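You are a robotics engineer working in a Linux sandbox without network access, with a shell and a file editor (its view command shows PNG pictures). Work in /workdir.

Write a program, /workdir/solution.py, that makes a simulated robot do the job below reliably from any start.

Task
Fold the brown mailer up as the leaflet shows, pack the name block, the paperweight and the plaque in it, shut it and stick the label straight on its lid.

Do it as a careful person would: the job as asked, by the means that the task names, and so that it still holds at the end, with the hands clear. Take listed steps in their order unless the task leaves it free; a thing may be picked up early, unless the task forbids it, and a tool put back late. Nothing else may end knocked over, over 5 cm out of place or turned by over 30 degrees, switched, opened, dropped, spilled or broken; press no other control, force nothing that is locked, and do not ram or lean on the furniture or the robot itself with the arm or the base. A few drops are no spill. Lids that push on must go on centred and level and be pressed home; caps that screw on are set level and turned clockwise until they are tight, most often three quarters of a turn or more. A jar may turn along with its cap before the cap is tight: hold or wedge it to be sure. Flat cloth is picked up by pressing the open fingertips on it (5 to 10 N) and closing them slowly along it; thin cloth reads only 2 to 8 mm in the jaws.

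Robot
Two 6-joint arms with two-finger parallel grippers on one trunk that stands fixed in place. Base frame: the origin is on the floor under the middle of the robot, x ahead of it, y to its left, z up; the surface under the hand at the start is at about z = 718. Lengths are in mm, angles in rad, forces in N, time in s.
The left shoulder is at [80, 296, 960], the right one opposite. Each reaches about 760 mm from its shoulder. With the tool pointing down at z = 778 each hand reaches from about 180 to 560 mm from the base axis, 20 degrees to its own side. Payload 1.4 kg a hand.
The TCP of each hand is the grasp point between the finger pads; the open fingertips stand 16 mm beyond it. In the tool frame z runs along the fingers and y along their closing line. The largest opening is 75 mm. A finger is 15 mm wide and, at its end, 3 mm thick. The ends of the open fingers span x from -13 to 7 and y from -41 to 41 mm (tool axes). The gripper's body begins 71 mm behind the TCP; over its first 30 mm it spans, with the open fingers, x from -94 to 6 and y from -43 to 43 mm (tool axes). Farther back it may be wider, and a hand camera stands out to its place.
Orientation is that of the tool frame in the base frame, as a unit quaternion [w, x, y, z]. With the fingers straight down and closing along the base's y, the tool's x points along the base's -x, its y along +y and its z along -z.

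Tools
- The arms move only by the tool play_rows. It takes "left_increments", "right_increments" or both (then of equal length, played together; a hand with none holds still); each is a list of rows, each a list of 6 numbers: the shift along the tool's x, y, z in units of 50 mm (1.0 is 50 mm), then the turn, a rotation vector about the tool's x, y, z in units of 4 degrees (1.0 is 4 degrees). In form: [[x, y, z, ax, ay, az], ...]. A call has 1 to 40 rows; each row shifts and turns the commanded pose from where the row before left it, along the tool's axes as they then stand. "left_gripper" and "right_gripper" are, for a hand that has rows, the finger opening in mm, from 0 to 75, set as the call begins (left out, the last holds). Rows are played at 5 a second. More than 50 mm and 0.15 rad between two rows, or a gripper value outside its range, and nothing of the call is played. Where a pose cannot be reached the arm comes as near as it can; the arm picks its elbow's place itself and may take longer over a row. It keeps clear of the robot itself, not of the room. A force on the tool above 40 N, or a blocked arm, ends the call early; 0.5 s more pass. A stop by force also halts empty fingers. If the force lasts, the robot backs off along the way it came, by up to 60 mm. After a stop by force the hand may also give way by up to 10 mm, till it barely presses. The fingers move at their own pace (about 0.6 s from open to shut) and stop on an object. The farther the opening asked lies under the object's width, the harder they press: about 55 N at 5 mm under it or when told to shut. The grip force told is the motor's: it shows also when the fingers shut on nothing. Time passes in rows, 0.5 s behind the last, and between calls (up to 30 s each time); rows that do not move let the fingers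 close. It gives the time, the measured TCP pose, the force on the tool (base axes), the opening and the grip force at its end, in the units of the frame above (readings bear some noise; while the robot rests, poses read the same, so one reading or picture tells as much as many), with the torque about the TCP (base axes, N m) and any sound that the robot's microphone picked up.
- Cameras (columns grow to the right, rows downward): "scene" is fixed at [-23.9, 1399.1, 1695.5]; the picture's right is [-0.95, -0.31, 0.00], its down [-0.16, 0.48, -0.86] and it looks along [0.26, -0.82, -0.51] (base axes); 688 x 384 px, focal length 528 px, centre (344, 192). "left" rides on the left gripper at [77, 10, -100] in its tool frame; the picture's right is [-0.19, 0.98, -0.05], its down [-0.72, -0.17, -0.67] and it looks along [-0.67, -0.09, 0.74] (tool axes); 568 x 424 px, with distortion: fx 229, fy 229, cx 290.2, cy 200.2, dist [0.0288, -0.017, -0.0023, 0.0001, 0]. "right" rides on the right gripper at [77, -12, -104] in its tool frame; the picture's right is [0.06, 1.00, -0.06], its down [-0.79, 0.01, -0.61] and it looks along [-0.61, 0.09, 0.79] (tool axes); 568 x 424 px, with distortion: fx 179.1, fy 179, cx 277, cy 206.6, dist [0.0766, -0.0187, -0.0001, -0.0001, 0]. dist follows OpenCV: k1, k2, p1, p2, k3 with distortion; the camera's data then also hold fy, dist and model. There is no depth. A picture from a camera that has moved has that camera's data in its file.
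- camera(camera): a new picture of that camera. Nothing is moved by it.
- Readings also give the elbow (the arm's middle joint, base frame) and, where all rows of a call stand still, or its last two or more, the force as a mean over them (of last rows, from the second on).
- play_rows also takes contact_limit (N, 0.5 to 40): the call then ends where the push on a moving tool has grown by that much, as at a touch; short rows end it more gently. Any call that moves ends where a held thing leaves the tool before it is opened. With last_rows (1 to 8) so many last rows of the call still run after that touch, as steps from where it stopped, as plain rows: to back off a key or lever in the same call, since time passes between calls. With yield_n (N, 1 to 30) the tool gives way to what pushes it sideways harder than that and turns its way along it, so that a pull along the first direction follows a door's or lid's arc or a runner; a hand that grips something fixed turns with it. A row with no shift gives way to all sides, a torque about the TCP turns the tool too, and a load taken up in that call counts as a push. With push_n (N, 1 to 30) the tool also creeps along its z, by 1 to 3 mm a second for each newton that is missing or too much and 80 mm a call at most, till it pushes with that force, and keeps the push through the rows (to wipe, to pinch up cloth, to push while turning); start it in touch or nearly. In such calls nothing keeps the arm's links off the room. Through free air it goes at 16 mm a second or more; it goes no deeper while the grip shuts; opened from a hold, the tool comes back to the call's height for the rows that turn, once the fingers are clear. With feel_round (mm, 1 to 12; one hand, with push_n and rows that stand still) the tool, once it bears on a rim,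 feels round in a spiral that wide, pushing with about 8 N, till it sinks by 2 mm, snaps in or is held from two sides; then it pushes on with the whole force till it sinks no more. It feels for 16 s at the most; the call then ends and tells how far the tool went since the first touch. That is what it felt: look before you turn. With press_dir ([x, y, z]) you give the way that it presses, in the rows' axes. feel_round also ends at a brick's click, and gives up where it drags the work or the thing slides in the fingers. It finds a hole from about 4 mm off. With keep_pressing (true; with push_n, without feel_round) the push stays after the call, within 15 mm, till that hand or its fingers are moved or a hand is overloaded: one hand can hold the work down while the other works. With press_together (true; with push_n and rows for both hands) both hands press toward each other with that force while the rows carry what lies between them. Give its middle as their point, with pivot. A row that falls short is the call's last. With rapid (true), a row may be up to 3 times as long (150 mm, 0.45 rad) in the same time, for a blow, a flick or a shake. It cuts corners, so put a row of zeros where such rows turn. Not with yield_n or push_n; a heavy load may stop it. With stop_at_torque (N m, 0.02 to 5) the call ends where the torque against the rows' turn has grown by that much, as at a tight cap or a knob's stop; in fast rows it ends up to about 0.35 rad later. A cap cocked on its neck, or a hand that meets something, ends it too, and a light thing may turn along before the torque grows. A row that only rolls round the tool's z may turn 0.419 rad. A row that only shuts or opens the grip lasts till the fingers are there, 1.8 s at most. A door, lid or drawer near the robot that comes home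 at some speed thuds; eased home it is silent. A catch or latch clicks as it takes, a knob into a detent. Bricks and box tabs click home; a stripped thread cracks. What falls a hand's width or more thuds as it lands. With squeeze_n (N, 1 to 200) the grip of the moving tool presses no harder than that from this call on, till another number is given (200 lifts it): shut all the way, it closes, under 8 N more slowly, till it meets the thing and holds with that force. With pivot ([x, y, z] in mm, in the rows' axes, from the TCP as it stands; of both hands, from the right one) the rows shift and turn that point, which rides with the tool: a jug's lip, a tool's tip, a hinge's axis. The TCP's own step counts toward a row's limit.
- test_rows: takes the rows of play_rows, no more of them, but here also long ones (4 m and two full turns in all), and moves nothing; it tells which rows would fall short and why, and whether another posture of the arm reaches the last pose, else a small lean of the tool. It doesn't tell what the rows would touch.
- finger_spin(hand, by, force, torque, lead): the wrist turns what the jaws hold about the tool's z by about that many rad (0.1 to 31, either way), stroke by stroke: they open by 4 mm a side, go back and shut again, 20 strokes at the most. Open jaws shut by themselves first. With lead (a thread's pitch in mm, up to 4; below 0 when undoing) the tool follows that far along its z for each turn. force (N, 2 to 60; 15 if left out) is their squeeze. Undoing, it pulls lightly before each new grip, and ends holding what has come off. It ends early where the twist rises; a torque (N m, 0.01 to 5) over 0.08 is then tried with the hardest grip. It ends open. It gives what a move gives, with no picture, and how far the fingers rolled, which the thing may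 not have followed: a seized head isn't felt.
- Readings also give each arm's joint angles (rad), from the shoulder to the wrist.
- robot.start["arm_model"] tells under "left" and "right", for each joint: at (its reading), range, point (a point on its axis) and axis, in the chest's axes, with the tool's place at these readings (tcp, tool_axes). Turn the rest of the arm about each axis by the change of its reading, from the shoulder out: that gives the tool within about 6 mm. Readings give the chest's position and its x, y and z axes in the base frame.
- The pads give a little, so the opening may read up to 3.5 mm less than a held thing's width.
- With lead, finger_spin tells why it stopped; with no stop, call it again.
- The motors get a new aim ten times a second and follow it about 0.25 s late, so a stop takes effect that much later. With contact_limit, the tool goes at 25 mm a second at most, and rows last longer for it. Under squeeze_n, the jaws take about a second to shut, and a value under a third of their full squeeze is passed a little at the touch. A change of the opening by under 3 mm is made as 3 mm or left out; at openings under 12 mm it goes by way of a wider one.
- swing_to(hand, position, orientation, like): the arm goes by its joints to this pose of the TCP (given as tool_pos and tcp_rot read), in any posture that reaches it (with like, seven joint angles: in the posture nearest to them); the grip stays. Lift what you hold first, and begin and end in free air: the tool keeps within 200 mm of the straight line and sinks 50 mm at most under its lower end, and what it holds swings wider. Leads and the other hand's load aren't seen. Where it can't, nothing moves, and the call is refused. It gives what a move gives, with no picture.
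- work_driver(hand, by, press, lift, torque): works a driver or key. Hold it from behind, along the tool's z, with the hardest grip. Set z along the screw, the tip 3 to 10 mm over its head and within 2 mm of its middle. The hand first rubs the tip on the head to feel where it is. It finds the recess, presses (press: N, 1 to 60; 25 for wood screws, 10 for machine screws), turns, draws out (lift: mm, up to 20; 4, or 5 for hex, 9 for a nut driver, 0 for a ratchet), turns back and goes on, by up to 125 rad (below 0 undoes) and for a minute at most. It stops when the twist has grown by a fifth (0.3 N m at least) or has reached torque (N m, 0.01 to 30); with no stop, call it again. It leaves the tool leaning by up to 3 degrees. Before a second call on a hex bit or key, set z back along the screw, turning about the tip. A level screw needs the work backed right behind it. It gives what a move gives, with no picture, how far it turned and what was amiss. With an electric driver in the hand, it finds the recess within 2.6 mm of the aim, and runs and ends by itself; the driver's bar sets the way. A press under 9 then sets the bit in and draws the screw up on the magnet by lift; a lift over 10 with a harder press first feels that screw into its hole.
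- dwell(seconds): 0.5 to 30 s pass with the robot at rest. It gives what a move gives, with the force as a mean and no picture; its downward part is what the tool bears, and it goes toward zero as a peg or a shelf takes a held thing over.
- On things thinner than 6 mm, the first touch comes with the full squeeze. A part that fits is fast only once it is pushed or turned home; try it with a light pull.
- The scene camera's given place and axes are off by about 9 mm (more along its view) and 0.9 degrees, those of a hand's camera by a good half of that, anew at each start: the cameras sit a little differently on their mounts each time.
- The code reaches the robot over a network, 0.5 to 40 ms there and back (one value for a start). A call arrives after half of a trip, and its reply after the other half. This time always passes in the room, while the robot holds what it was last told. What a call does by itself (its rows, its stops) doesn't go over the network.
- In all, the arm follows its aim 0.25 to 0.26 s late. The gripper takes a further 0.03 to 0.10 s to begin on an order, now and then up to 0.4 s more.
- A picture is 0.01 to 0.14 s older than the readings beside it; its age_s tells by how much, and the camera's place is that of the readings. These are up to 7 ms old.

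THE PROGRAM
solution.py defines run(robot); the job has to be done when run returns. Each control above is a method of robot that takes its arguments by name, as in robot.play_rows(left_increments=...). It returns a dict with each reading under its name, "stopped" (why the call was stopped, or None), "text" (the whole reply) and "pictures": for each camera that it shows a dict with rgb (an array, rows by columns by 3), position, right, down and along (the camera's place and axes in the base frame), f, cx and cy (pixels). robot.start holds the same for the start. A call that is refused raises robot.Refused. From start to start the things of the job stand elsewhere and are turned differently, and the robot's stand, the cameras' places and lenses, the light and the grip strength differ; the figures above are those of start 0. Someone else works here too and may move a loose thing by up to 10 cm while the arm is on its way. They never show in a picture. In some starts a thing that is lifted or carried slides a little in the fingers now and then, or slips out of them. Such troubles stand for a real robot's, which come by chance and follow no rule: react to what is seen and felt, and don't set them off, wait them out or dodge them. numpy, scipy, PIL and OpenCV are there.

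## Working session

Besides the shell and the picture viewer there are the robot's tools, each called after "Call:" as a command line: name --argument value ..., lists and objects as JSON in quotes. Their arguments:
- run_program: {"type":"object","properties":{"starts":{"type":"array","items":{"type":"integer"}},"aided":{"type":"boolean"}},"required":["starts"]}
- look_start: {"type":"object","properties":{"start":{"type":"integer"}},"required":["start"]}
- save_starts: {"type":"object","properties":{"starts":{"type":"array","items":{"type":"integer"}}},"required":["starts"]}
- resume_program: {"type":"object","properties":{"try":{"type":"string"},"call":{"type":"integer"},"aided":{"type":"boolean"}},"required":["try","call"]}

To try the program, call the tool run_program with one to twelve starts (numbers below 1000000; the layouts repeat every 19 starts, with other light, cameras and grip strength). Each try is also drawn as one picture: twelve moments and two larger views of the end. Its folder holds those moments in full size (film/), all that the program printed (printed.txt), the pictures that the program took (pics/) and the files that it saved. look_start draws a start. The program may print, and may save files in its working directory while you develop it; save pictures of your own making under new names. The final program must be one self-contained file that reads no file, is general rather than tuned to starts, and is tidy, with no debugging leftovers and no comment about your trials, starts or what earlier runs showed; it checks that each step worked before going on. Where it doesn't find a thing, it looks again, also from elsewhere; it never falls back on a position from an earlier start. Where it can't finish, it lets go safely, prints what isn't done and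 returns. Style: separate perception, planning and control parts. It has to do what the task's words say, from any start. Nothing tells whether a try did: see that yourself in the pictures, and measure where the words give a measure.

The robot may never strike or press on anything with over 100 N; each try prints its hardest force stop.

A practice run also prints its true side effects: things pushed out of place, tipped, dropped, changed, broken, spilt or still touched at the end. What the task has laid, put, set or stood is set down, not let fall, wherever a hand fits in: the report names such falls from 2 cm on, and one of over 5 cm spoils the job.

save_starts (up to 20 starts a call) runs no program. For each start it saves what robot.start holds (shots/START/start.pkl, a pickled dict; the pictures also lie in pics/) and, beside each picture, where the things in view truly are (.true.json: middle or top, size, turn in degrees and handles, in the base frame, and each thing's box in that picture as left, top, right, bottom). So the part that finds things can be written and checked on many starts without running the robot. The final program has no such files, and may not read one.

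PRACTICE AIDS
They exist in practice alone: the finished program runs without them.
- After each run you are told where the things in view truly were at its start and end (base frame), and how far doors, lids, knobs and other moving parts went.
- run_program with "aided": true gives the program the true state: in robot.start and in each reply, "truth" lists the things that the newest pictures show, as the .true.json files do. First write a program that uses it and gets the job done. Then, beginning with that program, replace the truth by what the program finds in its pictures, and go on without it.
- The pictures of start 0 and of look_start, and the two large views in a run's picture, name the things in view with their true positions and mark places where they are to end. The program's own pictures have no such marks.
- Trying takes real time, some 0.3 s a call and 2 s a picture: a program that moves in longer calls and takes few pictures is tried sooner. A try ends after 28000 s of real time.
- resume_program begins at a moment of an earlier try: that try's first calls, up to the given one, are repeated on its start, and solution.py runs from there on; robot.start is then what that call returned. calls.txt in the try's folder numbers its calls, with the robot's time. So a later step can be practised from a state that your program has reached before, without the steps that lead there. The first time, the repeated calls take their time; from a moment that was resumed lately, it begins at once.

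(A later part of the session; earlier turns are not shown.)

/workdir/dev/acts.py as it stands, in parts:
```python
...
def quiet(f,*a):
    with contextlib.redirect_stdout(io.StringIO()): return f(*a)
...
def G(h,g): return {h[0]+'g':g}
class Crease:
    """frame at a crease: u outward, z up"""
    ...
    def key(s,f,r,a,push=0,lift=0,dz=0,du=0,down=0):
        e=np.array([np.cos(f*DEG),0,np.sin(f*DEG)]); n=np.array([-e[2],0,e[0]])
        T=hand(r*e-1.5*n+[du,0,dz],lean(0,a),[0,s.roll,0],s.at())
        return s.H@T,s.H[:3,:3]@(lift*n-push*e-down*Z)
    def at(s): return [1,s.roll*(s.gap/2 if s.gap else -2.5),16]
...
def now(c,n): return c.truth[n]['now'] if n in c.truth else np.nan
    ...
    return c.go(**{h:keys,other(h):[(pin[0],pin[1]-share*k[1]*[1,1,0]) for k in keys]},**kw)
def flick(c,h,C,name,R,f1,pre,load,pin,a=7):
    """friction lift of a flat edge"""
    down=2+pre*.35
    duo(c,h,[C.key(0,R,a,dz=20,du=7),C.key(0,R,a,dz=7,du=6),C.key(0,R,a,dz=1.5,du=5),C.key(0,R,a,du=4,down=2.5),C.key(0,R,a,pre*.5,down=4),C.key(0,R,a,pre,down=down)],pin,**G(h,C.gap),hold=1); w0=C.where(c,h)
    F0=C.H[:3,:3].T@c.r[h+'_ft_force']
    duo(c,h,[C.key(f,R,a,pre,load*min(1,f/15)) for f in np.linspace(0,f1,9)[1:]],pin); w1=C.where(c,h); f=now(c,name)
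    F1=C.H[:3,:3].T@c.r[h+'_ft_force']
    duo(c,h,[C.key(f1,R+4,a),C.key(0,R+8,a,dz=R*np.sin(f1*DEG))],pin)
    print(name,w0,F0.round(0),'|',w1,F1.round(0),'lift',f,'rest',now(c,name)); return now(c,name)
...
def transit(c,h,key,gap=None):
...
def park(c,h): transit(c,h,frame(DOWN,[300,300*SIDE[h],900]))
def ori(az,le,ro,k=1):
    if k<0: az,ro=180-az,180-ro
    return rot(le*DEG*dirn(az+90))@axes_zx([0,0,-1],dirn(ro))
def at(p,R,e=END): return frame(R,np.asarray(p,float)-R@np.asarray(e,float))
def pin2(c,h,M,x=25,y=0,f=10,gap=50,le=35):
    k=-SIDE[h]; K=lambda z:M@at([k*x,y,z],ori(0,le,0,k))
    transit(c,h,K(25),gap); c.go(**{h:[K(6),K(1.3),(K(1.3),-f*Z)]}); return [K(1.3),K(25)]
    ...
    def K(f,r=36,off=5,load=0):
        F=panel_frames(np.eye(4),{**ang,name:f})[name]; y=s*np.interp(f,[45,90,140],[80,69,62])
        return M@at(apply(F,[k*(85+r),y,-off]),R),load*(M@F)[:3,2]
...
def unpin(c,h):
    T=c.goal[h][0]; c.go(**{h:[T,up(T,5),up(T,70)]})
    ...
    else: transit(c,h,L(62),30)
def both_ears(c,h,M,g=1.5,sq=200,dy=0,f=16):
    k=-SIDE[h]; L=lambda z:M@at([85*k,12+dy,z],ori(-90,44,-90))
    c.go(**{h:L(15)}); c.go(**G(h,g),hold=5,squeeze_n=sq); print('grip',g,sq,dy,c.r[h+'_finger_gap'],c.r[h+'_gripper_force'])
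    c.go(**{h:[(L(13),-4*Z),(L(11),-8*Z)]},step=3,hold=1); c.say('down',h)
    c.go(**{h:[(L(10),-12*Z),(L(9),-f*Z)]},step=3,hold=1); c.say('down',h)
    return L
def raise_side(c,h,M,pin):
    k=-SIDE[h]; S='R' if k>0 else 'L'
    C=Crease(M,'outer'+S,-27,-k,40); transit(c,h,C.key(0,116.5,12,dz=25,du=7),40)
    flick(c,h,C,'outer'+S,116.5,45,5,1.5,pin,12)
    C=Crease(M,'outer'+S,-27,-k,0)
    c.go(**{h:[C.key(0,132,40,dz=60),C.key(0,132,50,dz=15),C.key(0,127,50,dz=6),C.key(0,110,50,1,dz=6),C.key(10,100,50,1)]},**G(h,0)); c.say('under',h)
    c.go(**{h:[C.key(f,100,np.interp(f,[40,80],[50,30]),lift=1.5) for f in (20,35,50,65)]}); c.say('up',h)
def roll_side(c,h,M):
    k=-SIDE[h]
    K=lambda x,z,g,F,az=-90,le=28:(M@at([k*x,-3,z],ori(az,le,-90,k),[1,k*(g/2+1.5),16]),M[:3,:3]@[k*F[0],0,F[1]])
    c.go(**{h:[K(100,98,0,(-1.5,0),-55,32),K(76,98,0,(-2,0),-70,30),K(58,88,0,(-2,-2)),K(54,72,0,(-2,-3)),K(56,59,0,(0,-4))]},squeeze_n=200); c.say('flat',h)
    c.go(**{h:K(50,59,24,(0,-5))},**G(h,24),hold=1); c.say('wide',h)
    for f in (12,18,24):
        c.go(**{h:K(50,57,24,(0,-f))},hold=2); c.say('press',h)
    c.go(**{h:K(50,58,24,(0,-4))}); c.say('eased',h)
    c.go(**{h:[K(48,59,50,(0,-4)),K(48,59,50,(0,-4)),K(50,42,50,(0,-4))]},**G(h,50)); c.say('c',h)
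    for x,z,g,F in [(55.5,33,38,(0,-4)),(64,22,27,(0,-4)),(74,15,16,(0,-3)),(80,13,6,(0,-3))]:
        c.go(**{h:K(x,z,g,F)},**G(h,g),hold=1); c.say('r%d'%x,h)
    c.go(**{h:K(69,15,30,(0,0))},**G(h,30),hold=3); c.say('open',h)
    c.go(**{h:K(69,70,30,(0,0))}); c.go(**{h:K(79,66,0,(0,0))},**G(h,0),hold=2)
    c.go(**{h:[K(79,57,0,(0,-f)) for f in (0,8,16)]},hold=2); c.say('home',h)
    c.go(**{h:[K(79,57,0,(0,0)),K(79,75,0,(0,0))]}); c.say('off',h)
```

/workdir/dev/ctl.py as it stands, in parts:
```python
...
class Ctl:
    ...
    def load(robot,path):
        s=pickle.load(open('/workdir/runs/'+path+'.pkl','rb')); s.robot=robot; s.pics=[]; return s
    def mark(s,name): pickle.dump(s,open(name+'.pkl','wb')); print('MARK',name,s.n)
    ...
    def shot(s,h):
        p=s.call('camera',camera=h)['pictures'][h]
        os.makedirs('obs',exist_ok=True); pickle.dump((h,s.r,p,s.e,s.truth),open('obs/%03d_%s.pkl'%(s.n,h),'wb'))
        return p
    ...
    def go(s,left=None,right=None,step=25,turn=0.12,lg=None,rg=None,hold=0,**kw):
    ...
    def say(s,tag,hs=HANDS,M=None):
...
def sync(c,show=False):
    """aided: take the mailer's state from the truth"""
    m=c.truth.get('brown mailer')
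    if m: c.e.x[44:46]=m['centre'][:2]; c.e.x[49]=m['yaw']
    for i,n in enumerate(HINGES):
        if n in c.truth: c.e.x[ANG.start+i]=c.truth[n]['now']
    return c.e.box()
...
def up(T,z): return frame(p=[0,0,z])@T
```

Call:
resume_program --try "046_start8" --call 87 --aided true

```text
start 8: the program ran to its end; ended at 390 s after 87 calls; force stops 0; side effects: prize box is still touched; picture: runs/059_start8/film.png
truly, at the start (base frame, mm): brown mailer middle [458.0, 58.0, 726.0], turned 168.0 degrees; name block middle [267.0, 302.0, 733.0], turned 65.0 degrees; brown mailer inside top [457.0, 54.0, 727.0], turned 168.0 degrees; paperweight middle [361.0, 422.0, 732.0], turned -68.0 degrees; plaque middle [478.0, 274.0, 732.0], turned -171.0 degrees; label middle [549.0, -261.0, 800.0], turned -78.0 degrees; brown mailer right lid wing middle [330.0, -80.0, 726.0], turned to 0.0 degrees (shut 90.0, open 0.0); brown mailer right back ear middle [335.0, 2.0, 726.0], turned to 0.0 degrees (shut 90.0, open 0.0); brown mailer lid middle [425.0, -99.0, 726.0], turned to -0.0 degrees (shut 90.0, open 0.0); brown mailer back wall middle [441.0, -21.0, 726.0], turned to -0.0 degrees (shut 90.0, open 0.0); brown mailer right front ear middle [368.0, 158.0, 726.0], turned to -0.0 degrees (shut 90.0, open 0.0); brown mailer tuck flap middle [410.0, -173.0, 726.0], turned to -0.0 degrees (shut 90.0, open 0.0); brown mailer right outer wall middle [344.0, 82.0, 726.0], turned to -0.0 degrees (shut 90.0, open 0.0); brown mailer right wall top middle [314.0, 88.0, 726.0], turned to 0.0 degrees (shut 90.0, open 0.0); brown mailer right inner wall middle [284.0, 94.0, 726.0], turned to 0.0 degrees (shut 90.0, open 0.0); brown mailer left lid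 wing middle [520.0, -119.0, 726.0], turned to 0.0 degrees (shut 90.0, open 0.0)
truly, at the end (base frame, mm): brown mailer middle [374.0, 2.0, 726.0], turned -90.0 degrees; brown mailer inside top [378.0, 1.0, 727.0], turned -90.0 degrees; plaque middle [478.0, 274.0, 732.0], turned -171.0 degrees; label middle [549.0, -261.0, 800.0], turned -78.0 degrees; brown mailer left front ear middle [342.0, 87.0, 754.0], turned to 88.6 degrees (shut 90.0, open 0.0); brown mailer left outer wall middle [375.0, 118.0, 726.0], turned to 0.0 degrees (shut 90.0, open 0.0); brown mailer left back ear middle [409.0, 87.0, 755.0], turned to 88.6 degrees (shut 90.0, open 0.0); brown mailer right back ear middle [408.0, -84.0, 755.0], turned to 88.7 degrees (shut 90.0, open 0.0); brown mailer right front ear middle [340.0, -84.0, 754.0], turned to 86.7 degrees (shut 90.0, open 0.0); brown mailer back wall middle [432.0, 1.0, 753.0], turned to 80.7 degrees (shut 90.0, open 0.0); brown mailer front wall middle [318.0, 2.0, 753.0], turned to 83.6 degrees (shut 90.0, open 0.0); brown mailer right outer wall middle [373.0, -114.0, 726.0], turned to 0.7 degrees (shut 90.0, open 0.0); brown mailer right wall top middle [373.0, -145.0, 726.0], turned to -0.0 degrees (shut 90.0, open 0.0); brown mailer left lid wing middle [449.0, 98.0, 832.0], turned to -0.1 degrees (shut 90.0, open 0.0); brown mailer lid middle [448.0, 1.0, 831.0], turned to -3.0 degrees (shut 90.0, open 0.0); brown mailer right lid wing middle [447.0, -96.0, 832.0], turned to -0.0 degrees (shut 90.0, open 0.0)
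truly, parts that move: brown mailer right lid wing turns from 90 (shut) to 0 (open) degrees: 0 at the start, 0 to 0 on the way, -0 at the end; brown mailer right back ear turns from 90 (shut) to 0 (open) degrees: 0 at the start, 0 to 88.8 on the way, 88.7 at the end; brown mailer lid turns from 90 (shut) to 0 (open) degrees: -0 at the start, -3 to 12.5 on the way, -3 at the end; brown mailer back wall turns from 90 (shut) to 0 (open) degrees: -0 at the start, -0 to 91.7 on the way, 80.7 at the end; brown mailer right front ear turns from 90 (shut) to 0 (open) degrees: -0 at the start, -0 to 86.8 on the way, 86.7 at the end; brown mailer tuck flap turns from 90 (shut) to 0 (open) degrees: -0 at the start, -0 to 0.7 on the way, 0.7 at the end; brown mailer right outer wall turns from 90 (shut) to 0 (open) degrees: -0 at the start, -0 to 0.7 on the way, 0.7 at the end; brown mailer right wall top turns from 90 (shut) to 0 (open) degrees: 0 at the start, 0 to 0 on the way, -0 at the end
MARK ready 98
(44, 12, 20, 14, 2, 0) g2.4 21 | 79 80 z16 F1 | 84 88 z6 F28 | 83 87 z9 F12
(44, 8, 20, 14, 2, 0) g2.6 22 | 83 81 z16 F-0 | 89 87 z6 F23 | 89 87 z9 F13
(44, 4, 20, 14, 0, 0) g2.4 22 | 84 81 z16 F1 | 90 87 z6 F27 | 90 87 z9 F10
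(35, 6, 20, 14, 0, 0) g2.6 20 | 84 81 z16 F0 | 91 89 z5 F24 | 91 88 z7 F8
(35, 2, 20, 14, 0, 0) g2.4 19 | 84 81 z16 F1 | 91 88 z5 F20 | 91 88 z8 F7
(35, 6, 28, 18, 0, 0) g2.4 26 | 84 80 z17 F-0 | 92 89 z3 F26 | 91 89 z7 F8
(44, 8, 28, 18, 1, 0) g2.4 27 | 84 80 z18 F1 | 87 90 z3 F27 | 87 90 z8 F16
(44, 8, 20, 10, 0, 4) g2.6 18 | 84 80 z16 F0 | 90 87 z6 F28 | 88 85 z6 F23 | 88 85 z9 F8
(44, 8, 200, 12, 0, 4) g2.2 51 | 84 81 z15 F0 | 88 85 z7 F22 | 88 86 z6 F20 | 88 86 z9 F4
(35, 5, 20, 10, 0, 4) g2.6 22 | 83 80 z17 F1 | 92 89 z6 F14 | 92 89 z6 F17 | 92 88 z7 F8
(35, 5, 200, 12, 0, 4) g2.2 51 | 84 80 z18 F-2 | 86 83 z9 F28 | 92 91 z6 F15 | 92 91 z8 F0
(20, -2, 20, 12, 0, 0) g2.4 21 | 84 80 z16 F-0 | 93 87 z6 F15 | 92 87 z8 F2
```

```bash
cd /workdir; python3 - <<'E'
s=open('dev/acts.py').read()
a=s.index("def both_ears"); b=s.index("def raise_side")
s=s[:a]+'''def both_ears(c,h,M):
    k=-SIDE[h]; L=lambda z:M@at([85*k,5,z],ori(-90,35,-90)); F=-13*Z
    c.go(**{h:L(17)}); c.go(**G(h,0),hold=6,squeeze_n=22)
    c.go(**{h:[(L(16),F*.4),(L(14),F*.7),(L(12),F),(L(10),F),(L(8),F),(L(8),F),(L(8),F*.5)]},hold=1); c.say('held',h)
    c.go(**G(h,0),hold=1,squeeze_n=200)
    return c.goal[h]
def hold_wall(c,h,M):
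    k=-SIDE[h]; L=lambda z:M@at([84.5*k,0,z],ori(-90,30,-90))
    transit(c,h,L(68),36); c.go(**{h:L(25)}); c.go(**G(h,0),hold=4,squeeze_n=25); c.go(**{h:(L(25),-7*Z)}); return c.goal[h]
def let_go(c,h,gap=30):
    T=c.goal[h][0]; c.go(**{h:T}); c.go(**G(h,gap),hold=3); c.go(**{h:up(T,65)})
'''+s[b:]
a=s.index("    c.go(**{h:[K(100,98,0"); b=s.index("    for x,z,g,F in [(55.5")
s=s[:a]+'''    c.go(**{h:K(100,98,0,(-1.5,0),-55,32)},squeeze_n=200)
    c.go(**{h:[K(76,98,50,(-2,0),-70,30),K(58,88,50,(-2,-2)),K(50,72,50,(-2,-3)),K(48,59,50,(0,-4)),K(50,42,50,(0,-4))]},**G(h,50)); c.say('c',h)
'''+s[b:]
open('dev/acts.py','w').write(s)
E
cat > solution.py <<'E'
import sys,time; sys.path.insert(0,'/workdir/dev')
from acts import *
def run(robot):
    c=Ctl.load(robot,'046_start8/ears'); M=sync(c)
    unpin(c,'left'); park(c,'left'); pin2(c,'right',M,x=35,le=30); M=sync(c)
    quiet(hold_ears,c,'left',M); pin=both_ears(c,'left',M)
    unpin(c,'right'); M=sync(c)
    raise_side(c,'right',M,pin); roll_side(c,'right',sync(c)); pin=hold_wall(c,'right',sync(c)); let_go(c,'left'); c.say('one'); c.mark('one')
    raise_side(c,'left',sync(c),pin); roll_side(c,'left',sync(c)); c.shot('left'); c.mark('two')
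E
```

```text
(no output)
```

Call:
resume_program --try "046_start8" --call 87 --aided true

```text
start 8: the program ran to its end; ended at 350 s after 58 calls; force stops 0; side effects: prize box right side is still touched; prize box right inner is still touched; picture: runs/060_start8/film.png
truly, at the start (base frame, mm): brown mailer middle [458.0, 58.0, 726.0], turned 168.0 degrees; name block middle [267.0, 302.0, 733.0], turned 65.0 degrees; brown mailer inside top [457.0, 54.0, 727.0], turned 168.0 degrees; paperweight middle [361.0, 422.0, 732.0], turned -68.0 degrees; plaque middle [478.0, 274.0, 732.0], turned -171.0 degrees; label middle [549.0, -261.0, 800.0], turned -78.0 degrees; brown mailer right lid wing middle [330.0, -80.0, 726.0], turned to 0.0 degrees (shut 90.0, open 0.0); brown mailer right back ear middle [335.0, 2.0, 726.0], turned to 0.0 degrees (shut 90.0, open 0.0); brown mailer lid middle [425.0, -99.0, 726.0], turned to -0.0 degrees (shut 90.0, open 0.0); brown mailer back wall middle [441.0, -21.0, 726.0], turned to -0.0 degrees (shut 90.0, open 0.0); brown mailer right front ear middle [368.0, 158.0, 726.0], turned to -0.0 degrees (shut 90.0, open 0.0); brown mailer tuck flap middle [410.0, -173.0, 726.0], turned to -0.0 degrees (shut 90.0, open 0.0); brown mailer right outer wall middle [344.0, 82.0, 726.0], turned to -0.0 degrees (shut 90.0, open 0.0); brown mailer right wall top middle [314.0, 88.0, 726.0], turned to 0.0 degrees (shut 90.0, open 0.0); brown mailer right inner wall middle [284.0, 94.0, 726.0], turned to 0.0 degrees (shut 90.0, open 0.0); brown mailer left lid wing middle [520.0, -119.0, 726.0], turned to 0.0 degrees (shut 90.0, open 0.0)
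truly, at the end (base frame, mm): brown mailer middle [374.0, -4.0, 726.0], turned -90.0 degrees; name block middle [267.0, 302.0, 733.0], turned 65.0 degrees; brown mailer inside top [378.0, -4.0, 727.0], turned -90.0 degrees; plaque middle [478.0, 274.0, 732.0], turned -171.0 degrees; label middle [549.0, -261.0, 800.0], turned -78.0 degrees; brown mailer right outer wall middle [375.0, -92.0, 754.0], turned to 90.4 degrees (shut 90.0, open 0.0); brown mailer right inner wall middle [375.0, -86.0, 753.0], turned to 87.6 degrees (shut 90.0, open 0.0); brown mailer right wall top middle [375.0, -89.0, 781.0], turned to 92.9 degrees (shut 90.0, open 0.0); brown mailer right front ear middle [344.0, -89.0, 752.0], turned to 89.8 degrees (shut 90.0, open 0.0); brown mailer left front ear middle [344.0, 82.0, 752.0], turned to 86.1 degrees (shut 90.0, open 0.0); brown mailer left back ear middle [405.0, 81.0, 753.0], turned to 88.5 degrees (shut 90.0, open 0.0); brown mailer left lid wing middle [434.0, 93.0, 833.0], turned to -0.0 degrees (shut 90.0, open 0.0); brown mailer left outer wall middle [374.0, 112.0, 726.0], turned to 0.1 degrees (shut 90.0, open 0.0); brown mailer right lid wing middle [435.0, -101.0, 833.0], turned to 0.0 degrees (shut 90.0, open 0.0); brown mailer front wall middle [321.0, -4.0, 753.0], turned to 89.3 degrees (shut 90.0, open 0.0); brown mailer back wall middle [429.0, -4.0, 753.0], turned to 87.7 degrees (shut 90.0, open 0.0)
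truly, parts that move: brown mailer right lid wing turns from 90 (shut) to 0 (open) degrees: 0 at the start, 0 to 0 on the way, 0 at the end; brown mailer right back ear turns from 90 (shut) to 0 (open) degrees: 0 at the start, 0 to 90 on the way, 89.8 at the end; brown mailer lid turns from 90 (shut) to 0 (open) degrees: -0 at the start, -2.5 to 12.5 on the way, -2.5 at the end; brown mailer back wall turns from 90 (shut) to 0 (open) degrees: -0 at the start, -0 to 91.4 on the way, 87.7 at the end; brown mailer right front ear turns from 90 (shut) to 0 (open) degrees: -0 at the start, -0 to 90 on the way, 89.8 at the end; brown mailer tuck flap turns from 90 (shut) to 0 (open) degrees: -0 at the start, -0 to 0.7 on the way, 0.7 at the end; brown mailer right outer wall turns from 90 (shut) to 0 (open) degrees: -0 at the start, -0 to 90.4 on the way, 90.4 at the end; brown mailer right wall top turns from 90 (shut) to 0 (open) degrees: 0 at the start, -0.6 to 98.9 on the way, 92.9 at the end
101 held: l[-87.4 1.4 6] d[2.4 3.6 2] F[-1 -4 19] g3 box[-0 0 0] -90 t0 front=87 back=87
outerR f-0 r119.3 z-1.5 [ 6. -1. 10.] | f46 r112.9 z80.3 [ 2.  1. -2.] lift 33.5 rest 9.4
108 under: r[187 -25.4 14.1] d[1.4 -1.6 -0.1] F[2 2 -2] g0 box[-0 1 0] -90 t0 outerR=16
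109 up: r[134.2 -26.7 89.3] d[-0.6 -0.3 -0.8] F[1 0 -3] g0 box[-0 1 0] -90 t0 outerR=58 topR=7 innerR=6
111 c: r[77.6 -3.6 40.2] d[-1.1 0.6 1.8] F[2 -2 4] g50 box[-0 0 0] -90 t0 fearR=89 outerR=88 topR=99 innerR=22
112 r55: r[74 -2.9 31.3] d[2 -0.1 1.7] F[1 -1 3] g38 box[1 0 0] -90 t0 innerR=36
113 r64: r[78.7 -2.6 20.9] d[0.3 -0.4 1.1] F[-0 -2 3] g27 box[-0 0 0] -90 t0 innerR=57
114 r74: r[82.9 -2.9 19] d[0.6 -0.1 -4] F[3 -7 23] g17 box[-0 0 0] -90 t0 outerR=90 topR=78 innerR=90
   > 115 heard: click, click
115 r80: r[86.5 -2.5 16.7] d[-2 -0.5 -3.7] F[-0 -5 22] g9 box[-0 0 0] -90 t0 topR=80 innerR=100
116 open: r[88 -3.4 15.2] d[-2.5 0.4 -0.2] F[0 -1 -1] g30 box[-0 0 0] -90 t0
119 home: r[81.7 -5.4 55.3] d[-1.2 2.4 1.7] F[1 -1 23] g0 box[-0 0 0] -90 t0 topR=94 innerR=86
120 off: r[83.2 -4.8 74.9] d[-2.7 1.8 0.1] F[1 0 -2] g0 box[-0 0 0] -90 t0
127 one: l[-84.7 4.7 71.9] d[-0.3 -0.7 1.1] F[2 -0 -2] g30 r[85.8 0.5 24] d[-1.3 -0.5 1] F[-1 0 8] g9 box[-0 1 0] -90 t0 bearL=89
MARK one 127
outerL f1 r116.9 z1.1 [ 6. -0. 14.] | f50 r107.7 z81.8 [ 0. -1. -2.] lift 0.3 rest 0.3
132 under: l[-187.4 -26.5 14] d[-1 -0.5 -0] F[-1 2 -2] g0 box[5 -1 0] -90 t0
133 up: l[-129.6 -28.5 90.3] d[-4 1.5 -1.8] F[1 3 -2] g0 box[5 -1 0] -90 t0
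135 c: l[-82.7 -6.9 37.7] d[6.2 3.9 4.3] F[-0 -1 2] g50 box[-0 0 0] -90 t0
136 r55: l[-82.7 -7.2 29.4] d[6.7 4.2 3.6] F[-0 0 2] g38 box[-0 0 0] -90 t0
137 r64: l[-86.3 -8.1 17.5] d[7.3 5.1 4.5] F[1 1 0] g27 box[-0 0 0] -90 t0
138 r74: l[-88.6 -6.4 12.2] d[5.1 3.4 2.8] F[0 -1 2] g16 box[-0 0 0] -90 t0
139 r80: l[-88.8 -6.3 10.2] d[4.3 3.3 2.8] F[0 0 1] g6 box[-0 0 0] -90 t0
140 open: l[-86.2 -4.1 12.4] d[0.7 1.1 2.6] F[2 2 -1] g30 box[-0 0 0] -90 t0
143 home: l[-89.7 -11.9 45.5] d[9.2 8.9 11.5] F[-1 1 6] g0 box[-0 0 0] -90 t0 front=89 fearL=86
144 off: l[-81 -3.8 73.6] d[0.5 0.8 1.4] F[0 0 -2] g0 box[-0 0 0] -90 t0
MARK two 145
```

```bash
cd /workdir; sed -i 's/C.key(0,R,a,dz=20,du=7),C.key(0,R,a,dz=7,du=6),C.key(0,R,a,dz=1.5,du=5),C.key(0,R,a,du=4,down=2.5)/C.key(0,R,a,dz=20,du=10),C.key(0,R,a,dz=7,du=9),C.key(0,R,a,dz=1.5,du=8),C.key(0,R,a,du=7,down=2.5)/' dev/acts.py
cat > solution.py <<'E'
import sys,time; sys.path.insert(0,'/workdir/dev')
from acts import *
def run(robot):
    c=Ctl.load(robot,'060_start8/one'); pin=c.goal['right']
    raise_side(c,'left',sync(c),pin); roll_side(c,'left',sync(c)); c.shot('left'); c.mark('two')
    M=sync(c); transit(c,'left',M@at([-60,-30,110],ori(-120,30,-90)),40); c.shot('left'); c.shot('scene')
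E
```

```text
(no output)
```

Call:
resume_program --try "060_start8" --call 127 --aided true

```text
start 8: the program ran to its end; ended at 352 s after 21 calls; force stops 0; side effects: prize box right side is still touched; prize box right inner is still touched; picture: runs/061_start8/film.png
truly, at the start (base frame, mm): brown mailer middle [458.0, 58.0, 726.0], turned 168.0 degrees; name block middle [267.0, 302.0, 733.0], turned 65.0 degrees; brown mailer inside top [457.0, 54.0, 727.0], turned 168.0 degrees; paperweight middle [361.0, 422.0, 732.0], turned -68.0 degrees; plaque middle [478.0, 274.0, 732.0], turned -171.0 degrees; label middle [549.0, -261.0, 800.0], turned -78.0 degrees; brown mailer right lid wing middle [330.0, -80.0, 726.0], turned to 0.0 degrees (shut 90.0, open 0.0); brown mailer right back ear middle [335.0, 2.0, 726.0], turned to 0.0 degrees (shut 90.0, open 0.0); brown mailer lid middle [425.0, -99.0, 726.0], turned to -0.0 degrees (shut 90.0, open 0.0); brown mailer back wall middle [441.0, -21.0, 726.0], turned to -0.0 degrees (shut 90.0, open 0.0); brown mailer right front ear middle [368.0, 158.0, 726.0], turned to -0.0 degrees (shut 90.0, open 0.0); brown mailer tuck flap middle [410.0, -173.0, 726.0], turned to -0.0 degrees (shut 90.0, open 0.0); brown mailer right outer wall middle [344.0, 82.0, 726.0], turned to -0.0 degrees (shut 90.0, open 0.0); brown mailer right wall top middle [314.0, 88.0, 726.0], turned to 0.0 degrees (shut 90.0, open 0.0); brown mailer right inner wall middle [284.0, 94.0, 726.0], turned to 0.0 degrees (shut 90.0, open 0.0); brown mailer left lid wing middle [520.0, -119.0, 726.0], turned to 0.0 degrees (shut 90.0, open 0.0)
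truly, at the end (base frame, mm): brown mailer middle [375.0, -8.0, 726.0], turned -90.0 degrees; name block middle [267.0, 302.0, 733.0], turned 65.0 degrees; brown mailer inside top [379.0, -8.0, 727.0], turned -90.0 degrees; paperweight middle [361.0, 422.0, 732.0], turned -68.0 degrees; plaque middle [478.0, 274.0, 732.0], turned -171.0 degrees; label middle [549.0, -261.0, 800.0], turned -78.0 degrees; brown mailer right outer wall middle [375.0, -96.0, 754.0], turned to 90.4 degrees (shut 90.0, open 0.0); brown mailer right inner wall middle [375.0, -89.0, 753.0], turned to 87.6 degrees (shut 90.0, open 0.0); brown mailer right wall top middle [375.0, -92.0, 781.0], turned to 92.9 degrees (shut 90.0, open 0.0); brown mailer right front ear middle [344.0, -93.0, 752.0], turned to 90.0 degrees (shut 90.0, open 0.0); brown mailer right lid wing middle [435.0, -104.0, 833.0], turned to 0.0 degrees (shut 90.0, open 0.0); brown mailer front wall middle [321.0, -8.0, 753.0], turned to 88.6 degrees (shut 90.0, open 0.0); brown mailer left front ear middle [343.0, 79.0, 752.0], turned to 85.7 degrees (shut 90.0, open 0.0); brown mailer left lid wing middle [434.0, 89.0, 833.0], turned to -0.0 degrees (shut 90.0, open 0.0); brown mailer back wall middle [429.0, -7.0, 753.0], turned to 87.7 degrees (shut 90.0, open 0.0); brown mailer lid middle [435.0, -7.0, 833.0], turned to -2.5 degrees (shut 90.0, open 0.0)
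truly, parts that move: brown mailer right lid wing turns from 90 (shut) to 0 (open) degrees: 0 at the start, 0 to 0 on the way, 0 at the end; brown mailer right back ear turns from 90 (shut) to 0 (open) degrees: 0 at the start, 0 to 90 on the way, 90 at the end; brown mailer lid turns from 90 (shut) to 0 (open) degrees: -0 at the start, -2.5 to 12.5 on the way, -2.5 at the end; brown mailer back wall turns from 90 (shut) to 0 (open) degrees: -0 at the start, -0 to 91.4 on the way, 87.7 at the end; brown mailer right front ear turns from 90 (shut) to 0 (open) degrees: -0 at the start, -0 to 90 on the way, 90 at the end; brown mailer tuck flap turns from 90 (shut) to 0 (open) degrees: -0 at the start, -0 to 0.7 on the way, 0.7 at the end; brown mailer right outer wall turns from 90 (shut) to 0 (open) degrees: -0 at the start, -0 to 90.4 on the way, 90.4 at the end; brown mailer right wall top turns from 90 (shut) to 0 (open) degrees: 0 at the start, -0.6 to 98.9 on the way, 92.9 at the end
outerL f1 r119.0 z1.1 [ 8.  2. 14.] | f50 r108.3 z82.3 [ 1.  0. -1.] lift 0.1 rest 0.1
132 under: l[-193.4 -26 9.8] d[5 -1 4.2] F[-7 1 -3] g0 box[9 0 0] -90 t0 lid=-2
133 up: l[-129.6 -28.8 89.8] d[-4 1.8 -1.3] F[0 3 -2] g0 box[9 0 0] -90 t0 innerL=3
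135 c: l[-82.7 -7.1 37.7] d[6.2 4.1 4.3] F[-0 -1 3] g50 box[-0 0 0] -90 t0
136 r55: l[-82.7 -7.6 29.1] d[6.7 4.6 3.9] F[2 0 0] g38 box[-0 0 0] -90 t0
137 r64: l[-85.4 -8.3 18.4] d[6.4 5.3 3.6] F[0 -1 1] g27 box[-0 0 0] -90 t0
138 r74: l[-89.5 -6.9 11.7] d[6 3.9 3.3] F[-1 -2 1] g16 box[-0 0 0] -90 t0
139 r80: l[-88.9 -7.2 9.7] d[4.4 4.2 3.3] F[0 0 2] g6 box[-0 0 0] -90 t0
140 open: l[-86.8 -4.5 12.9] d[1.3 1.5 2.1] F[-0 -0 -2] g30 box[-0 0 0] -90 t0
143 home: l[-89.9 -12.8 45.8] d[9.4 9.8 11.2] F[1 2 7] g0 box[-0 0 0] -90 t0 front=89 fearL=86
144 off: l[-82.3 -3.4 74.5] d[1.8 0.4 0.5] F[2 3 -2] g0 box[-0 0 0] -90 t0
MARK two 145
```

```bash
cd /workdir; python3 - <<'E'
s=open('dev/acts.py').read()
s=s.replace("def flick(c,h,C,name,R,f1,pre,load,pin,a=7):","def flick(c,h,C,name,R,f1,pre,load,pin,a=7,late=None):")
s=s.replace("[C.key(f,R,a,pre,load*min(1,f/15)) for f in np.linspace(0,f1,9)[1:]]","[C.key(f,R,a,np.interp(f,[3,12],[pre,late or pre]),load*min(1,f/15)) for f in np.r_[0,1,2.5,np.linspace(0,f1,9)[1:]]]")
s=s.replace("116.5,45,5,1.5,pin,12)","116.5,45,10,1.5,pin,12,5)")
s=s.replace("    C=Crease(M,'outer'+S,-27,-k,0)\n","    assert now(c,'outer'+S)>4\n    C=Crease(M,'outer'+S,-27,-k,0)\n")
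open('dev/acts.py','w').write(s)
E
```

```text
(no output)
```

Call:
resume_program --try "060_start8" --call 127 --aided true

```text
start 8: the program crashed; ended at 332 s after 4 calls; force stops 0; side effects: prize box right side is still touched; prize box right inner is still touched; picture: runs/062_start8/film.png
truly, at the start (base frame, mm): brown mailer middle [458.0, 58.0, 726.0], turned 168.0 degrees; name block middle [267.0, 302.0, 733.0], turned 65.0 degrees; brown mailer inside top [457.0, 54.0, 727.0], turned 168.0 degrees; paperweight middle [361.0, 422.0, 732.0], turned -68.0 degrees; plaque middle [478.0, 274.0, 732.0], turned -171.0 degrees; label middle [549.0, -261.0, 800.0], turned -78.0 degrees; brown mailer right lid wing middle [330.0, -80.0, 726.0], turned to 0.0 degrees (shut 90.0, open 0.0); brown mailer right back ear middle [335.0, 2.0, 726.0], turned to 0.0 degrees (shut 90.0, open 0.0); brown mailer lid middle [425.0, -99.0, 726.0], turned to -0.0 degrees (shut 90.0, open 0.0); brown mailer back wall middle [441.0, -21.0, 726.0], turned to -0.0 degrees (shut 90.0, open 0.0); brown mailer right front ear middle [368.0, 158.0, 726.0], turned to -0.0 degrees (shut 90.0, open 0.0); brown mailer tuck flap middle [410.0, -173.0, 726.0], turned to -0.0 degrees (shut 90.0, open 0.0); brown mailer right outer wall middle [344.0, 82.0, 726.0], turned to -0.0 degrees (shut 90.0, open 0.0); brown mailer right wall top middle [314.0, 88.0, 726.0], turned to 0.0 degrees (shut 90.0, open 0.0); brown mailer right inner wall middle [284.0, 94.0, 726.0], turned to 0.0 degrees (shut 90.0, open 0.0); brown mailer left lid wing middle [520.0, -119.0, 726.0], turned to 0.0 degrees (shut 90.0, open 0.0)
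truly, at the end (base frame, mm): brown mailer middle [375.0, 1.0, 726.0], turned -90.0 degrees; name block middle [267.0, 302.0, 733.0], turned 65.0 degrees; plaque middle [478.0, 274.0, 732.0], turned -171.0 degrees; label middle [549.0, -261.0, 800.0], turned -78.0 degrees; brown mailer right outer wall middle [375.0, -88.0, 754.0], turned to 89.9 degrees (shut 90.0, open 0.0); brown mailer right inner wall middle [375.0, -81.0, 753.0], turned to 87.6 degrees (shut 90.0, open 0.0); brown mailer right wall top middle [375.0, -84.0, 781.0], turned to 92.9 degrees (shut 90.0, open 0.0); brown mailer right front ear middle [344.0, -85.0, 753.0], turned to 89.5 degrees (shut 90.0, open 0.0); brown mailer right lid wing middle [436.0, -96.0, 833.0], turned to 0.0 degrees (shut 90.0, open 0.0); brown mailer front wall middle [320.0, 0.0, 753.0], turned to 87.7 degrees (shut 90.0, open 0.0); brown mailer back wall middle [429.0, 1.0, 753.0], turned to 87.7 degrees (shut 90.0, open 0.0); brown mailer left inner wall middle [373.0, 178.0, 726.0], turned to -0.0 degrees (shut 90.0, open 0.0); brown mailer left wall top middle [374.0, 148.0, 726.0], turned to -0.2 degrees (shut 90.0, open 0.0); brown mailer lid middle [435.0, 1.0, 833.0], turned to -2.5 degrees (shut 90.0, open 0.0); brown mailer left outer wall middle [374.0, 117.0, 726.0], turned to 0.1 degrees (shut 90.0, open 0.0); brown mailer left lid wing middle [434.0, 98.0, 833.0], turned to -0.0 degrees (shut 90.0, open 0.0)
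truly, parts that move: brown mailer right lid wing turns from 90 (shut) to 0 (open) degrees: 0 at the start, 0 to 0 on the way, 0 at the end; brown mailer right back ear turns from 90 (shut) to 0 (open) degrees: 0 at the start, 0 to 0 on the way, 0 at the end; brown mailer lid turns from 90 (shut) to 0 (open) degrees: -0 at the start, -2.5 to -0 on the way, -2.5 at the end; brown mailer back wall turns from 90 (shut) to 0 (open) degrees: -0 at the start, -0 to 87.7 on the way, 87.7 at the end; brown mailer right front ear turns from 90 (shut) to 0 (open) degrees: -0 at the start, -0 to 89.6 on the way, 89.5 at the end; brown mailer tuck flap turns from 90 (shut) to 0 (open) degrees: -0 at the start, -0 to -0 on the way, -0 at the end; brown mailer right outer wall turns from 90 (shut) to 0 (open) degrees: -0 at the start, -0 to 90 on the way, 89.9 at the end; brown mailer right wall top turns from 90 (shut) to 0 (open) degrees: 0 at the start, 0 to 92.9 on the way, 92.9 at the end
outerL f1 r115.4 z1.2 [12.  2. 15.] | f50 r108.2 z82.5 [ 1.  0. -1.] lift 0.1 rest 0.1
Traceback (most recent call last):
  File "solution.py", line 5, in run
    raise_side(c,'left',sync(c),pin); roll_side(c,'left',sync(c)); c.shot('left'); c.mark('two')
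    ~~~~~~~~~~^^^^^^^^^^^^^^^^^^^^^^
  File "/workdir/dev/acts.py", line 104, in raise_side
    assert now(c,'outer'+S)>4
           ^^^^^^^^^^^^^^^^^^
AssertionError
```

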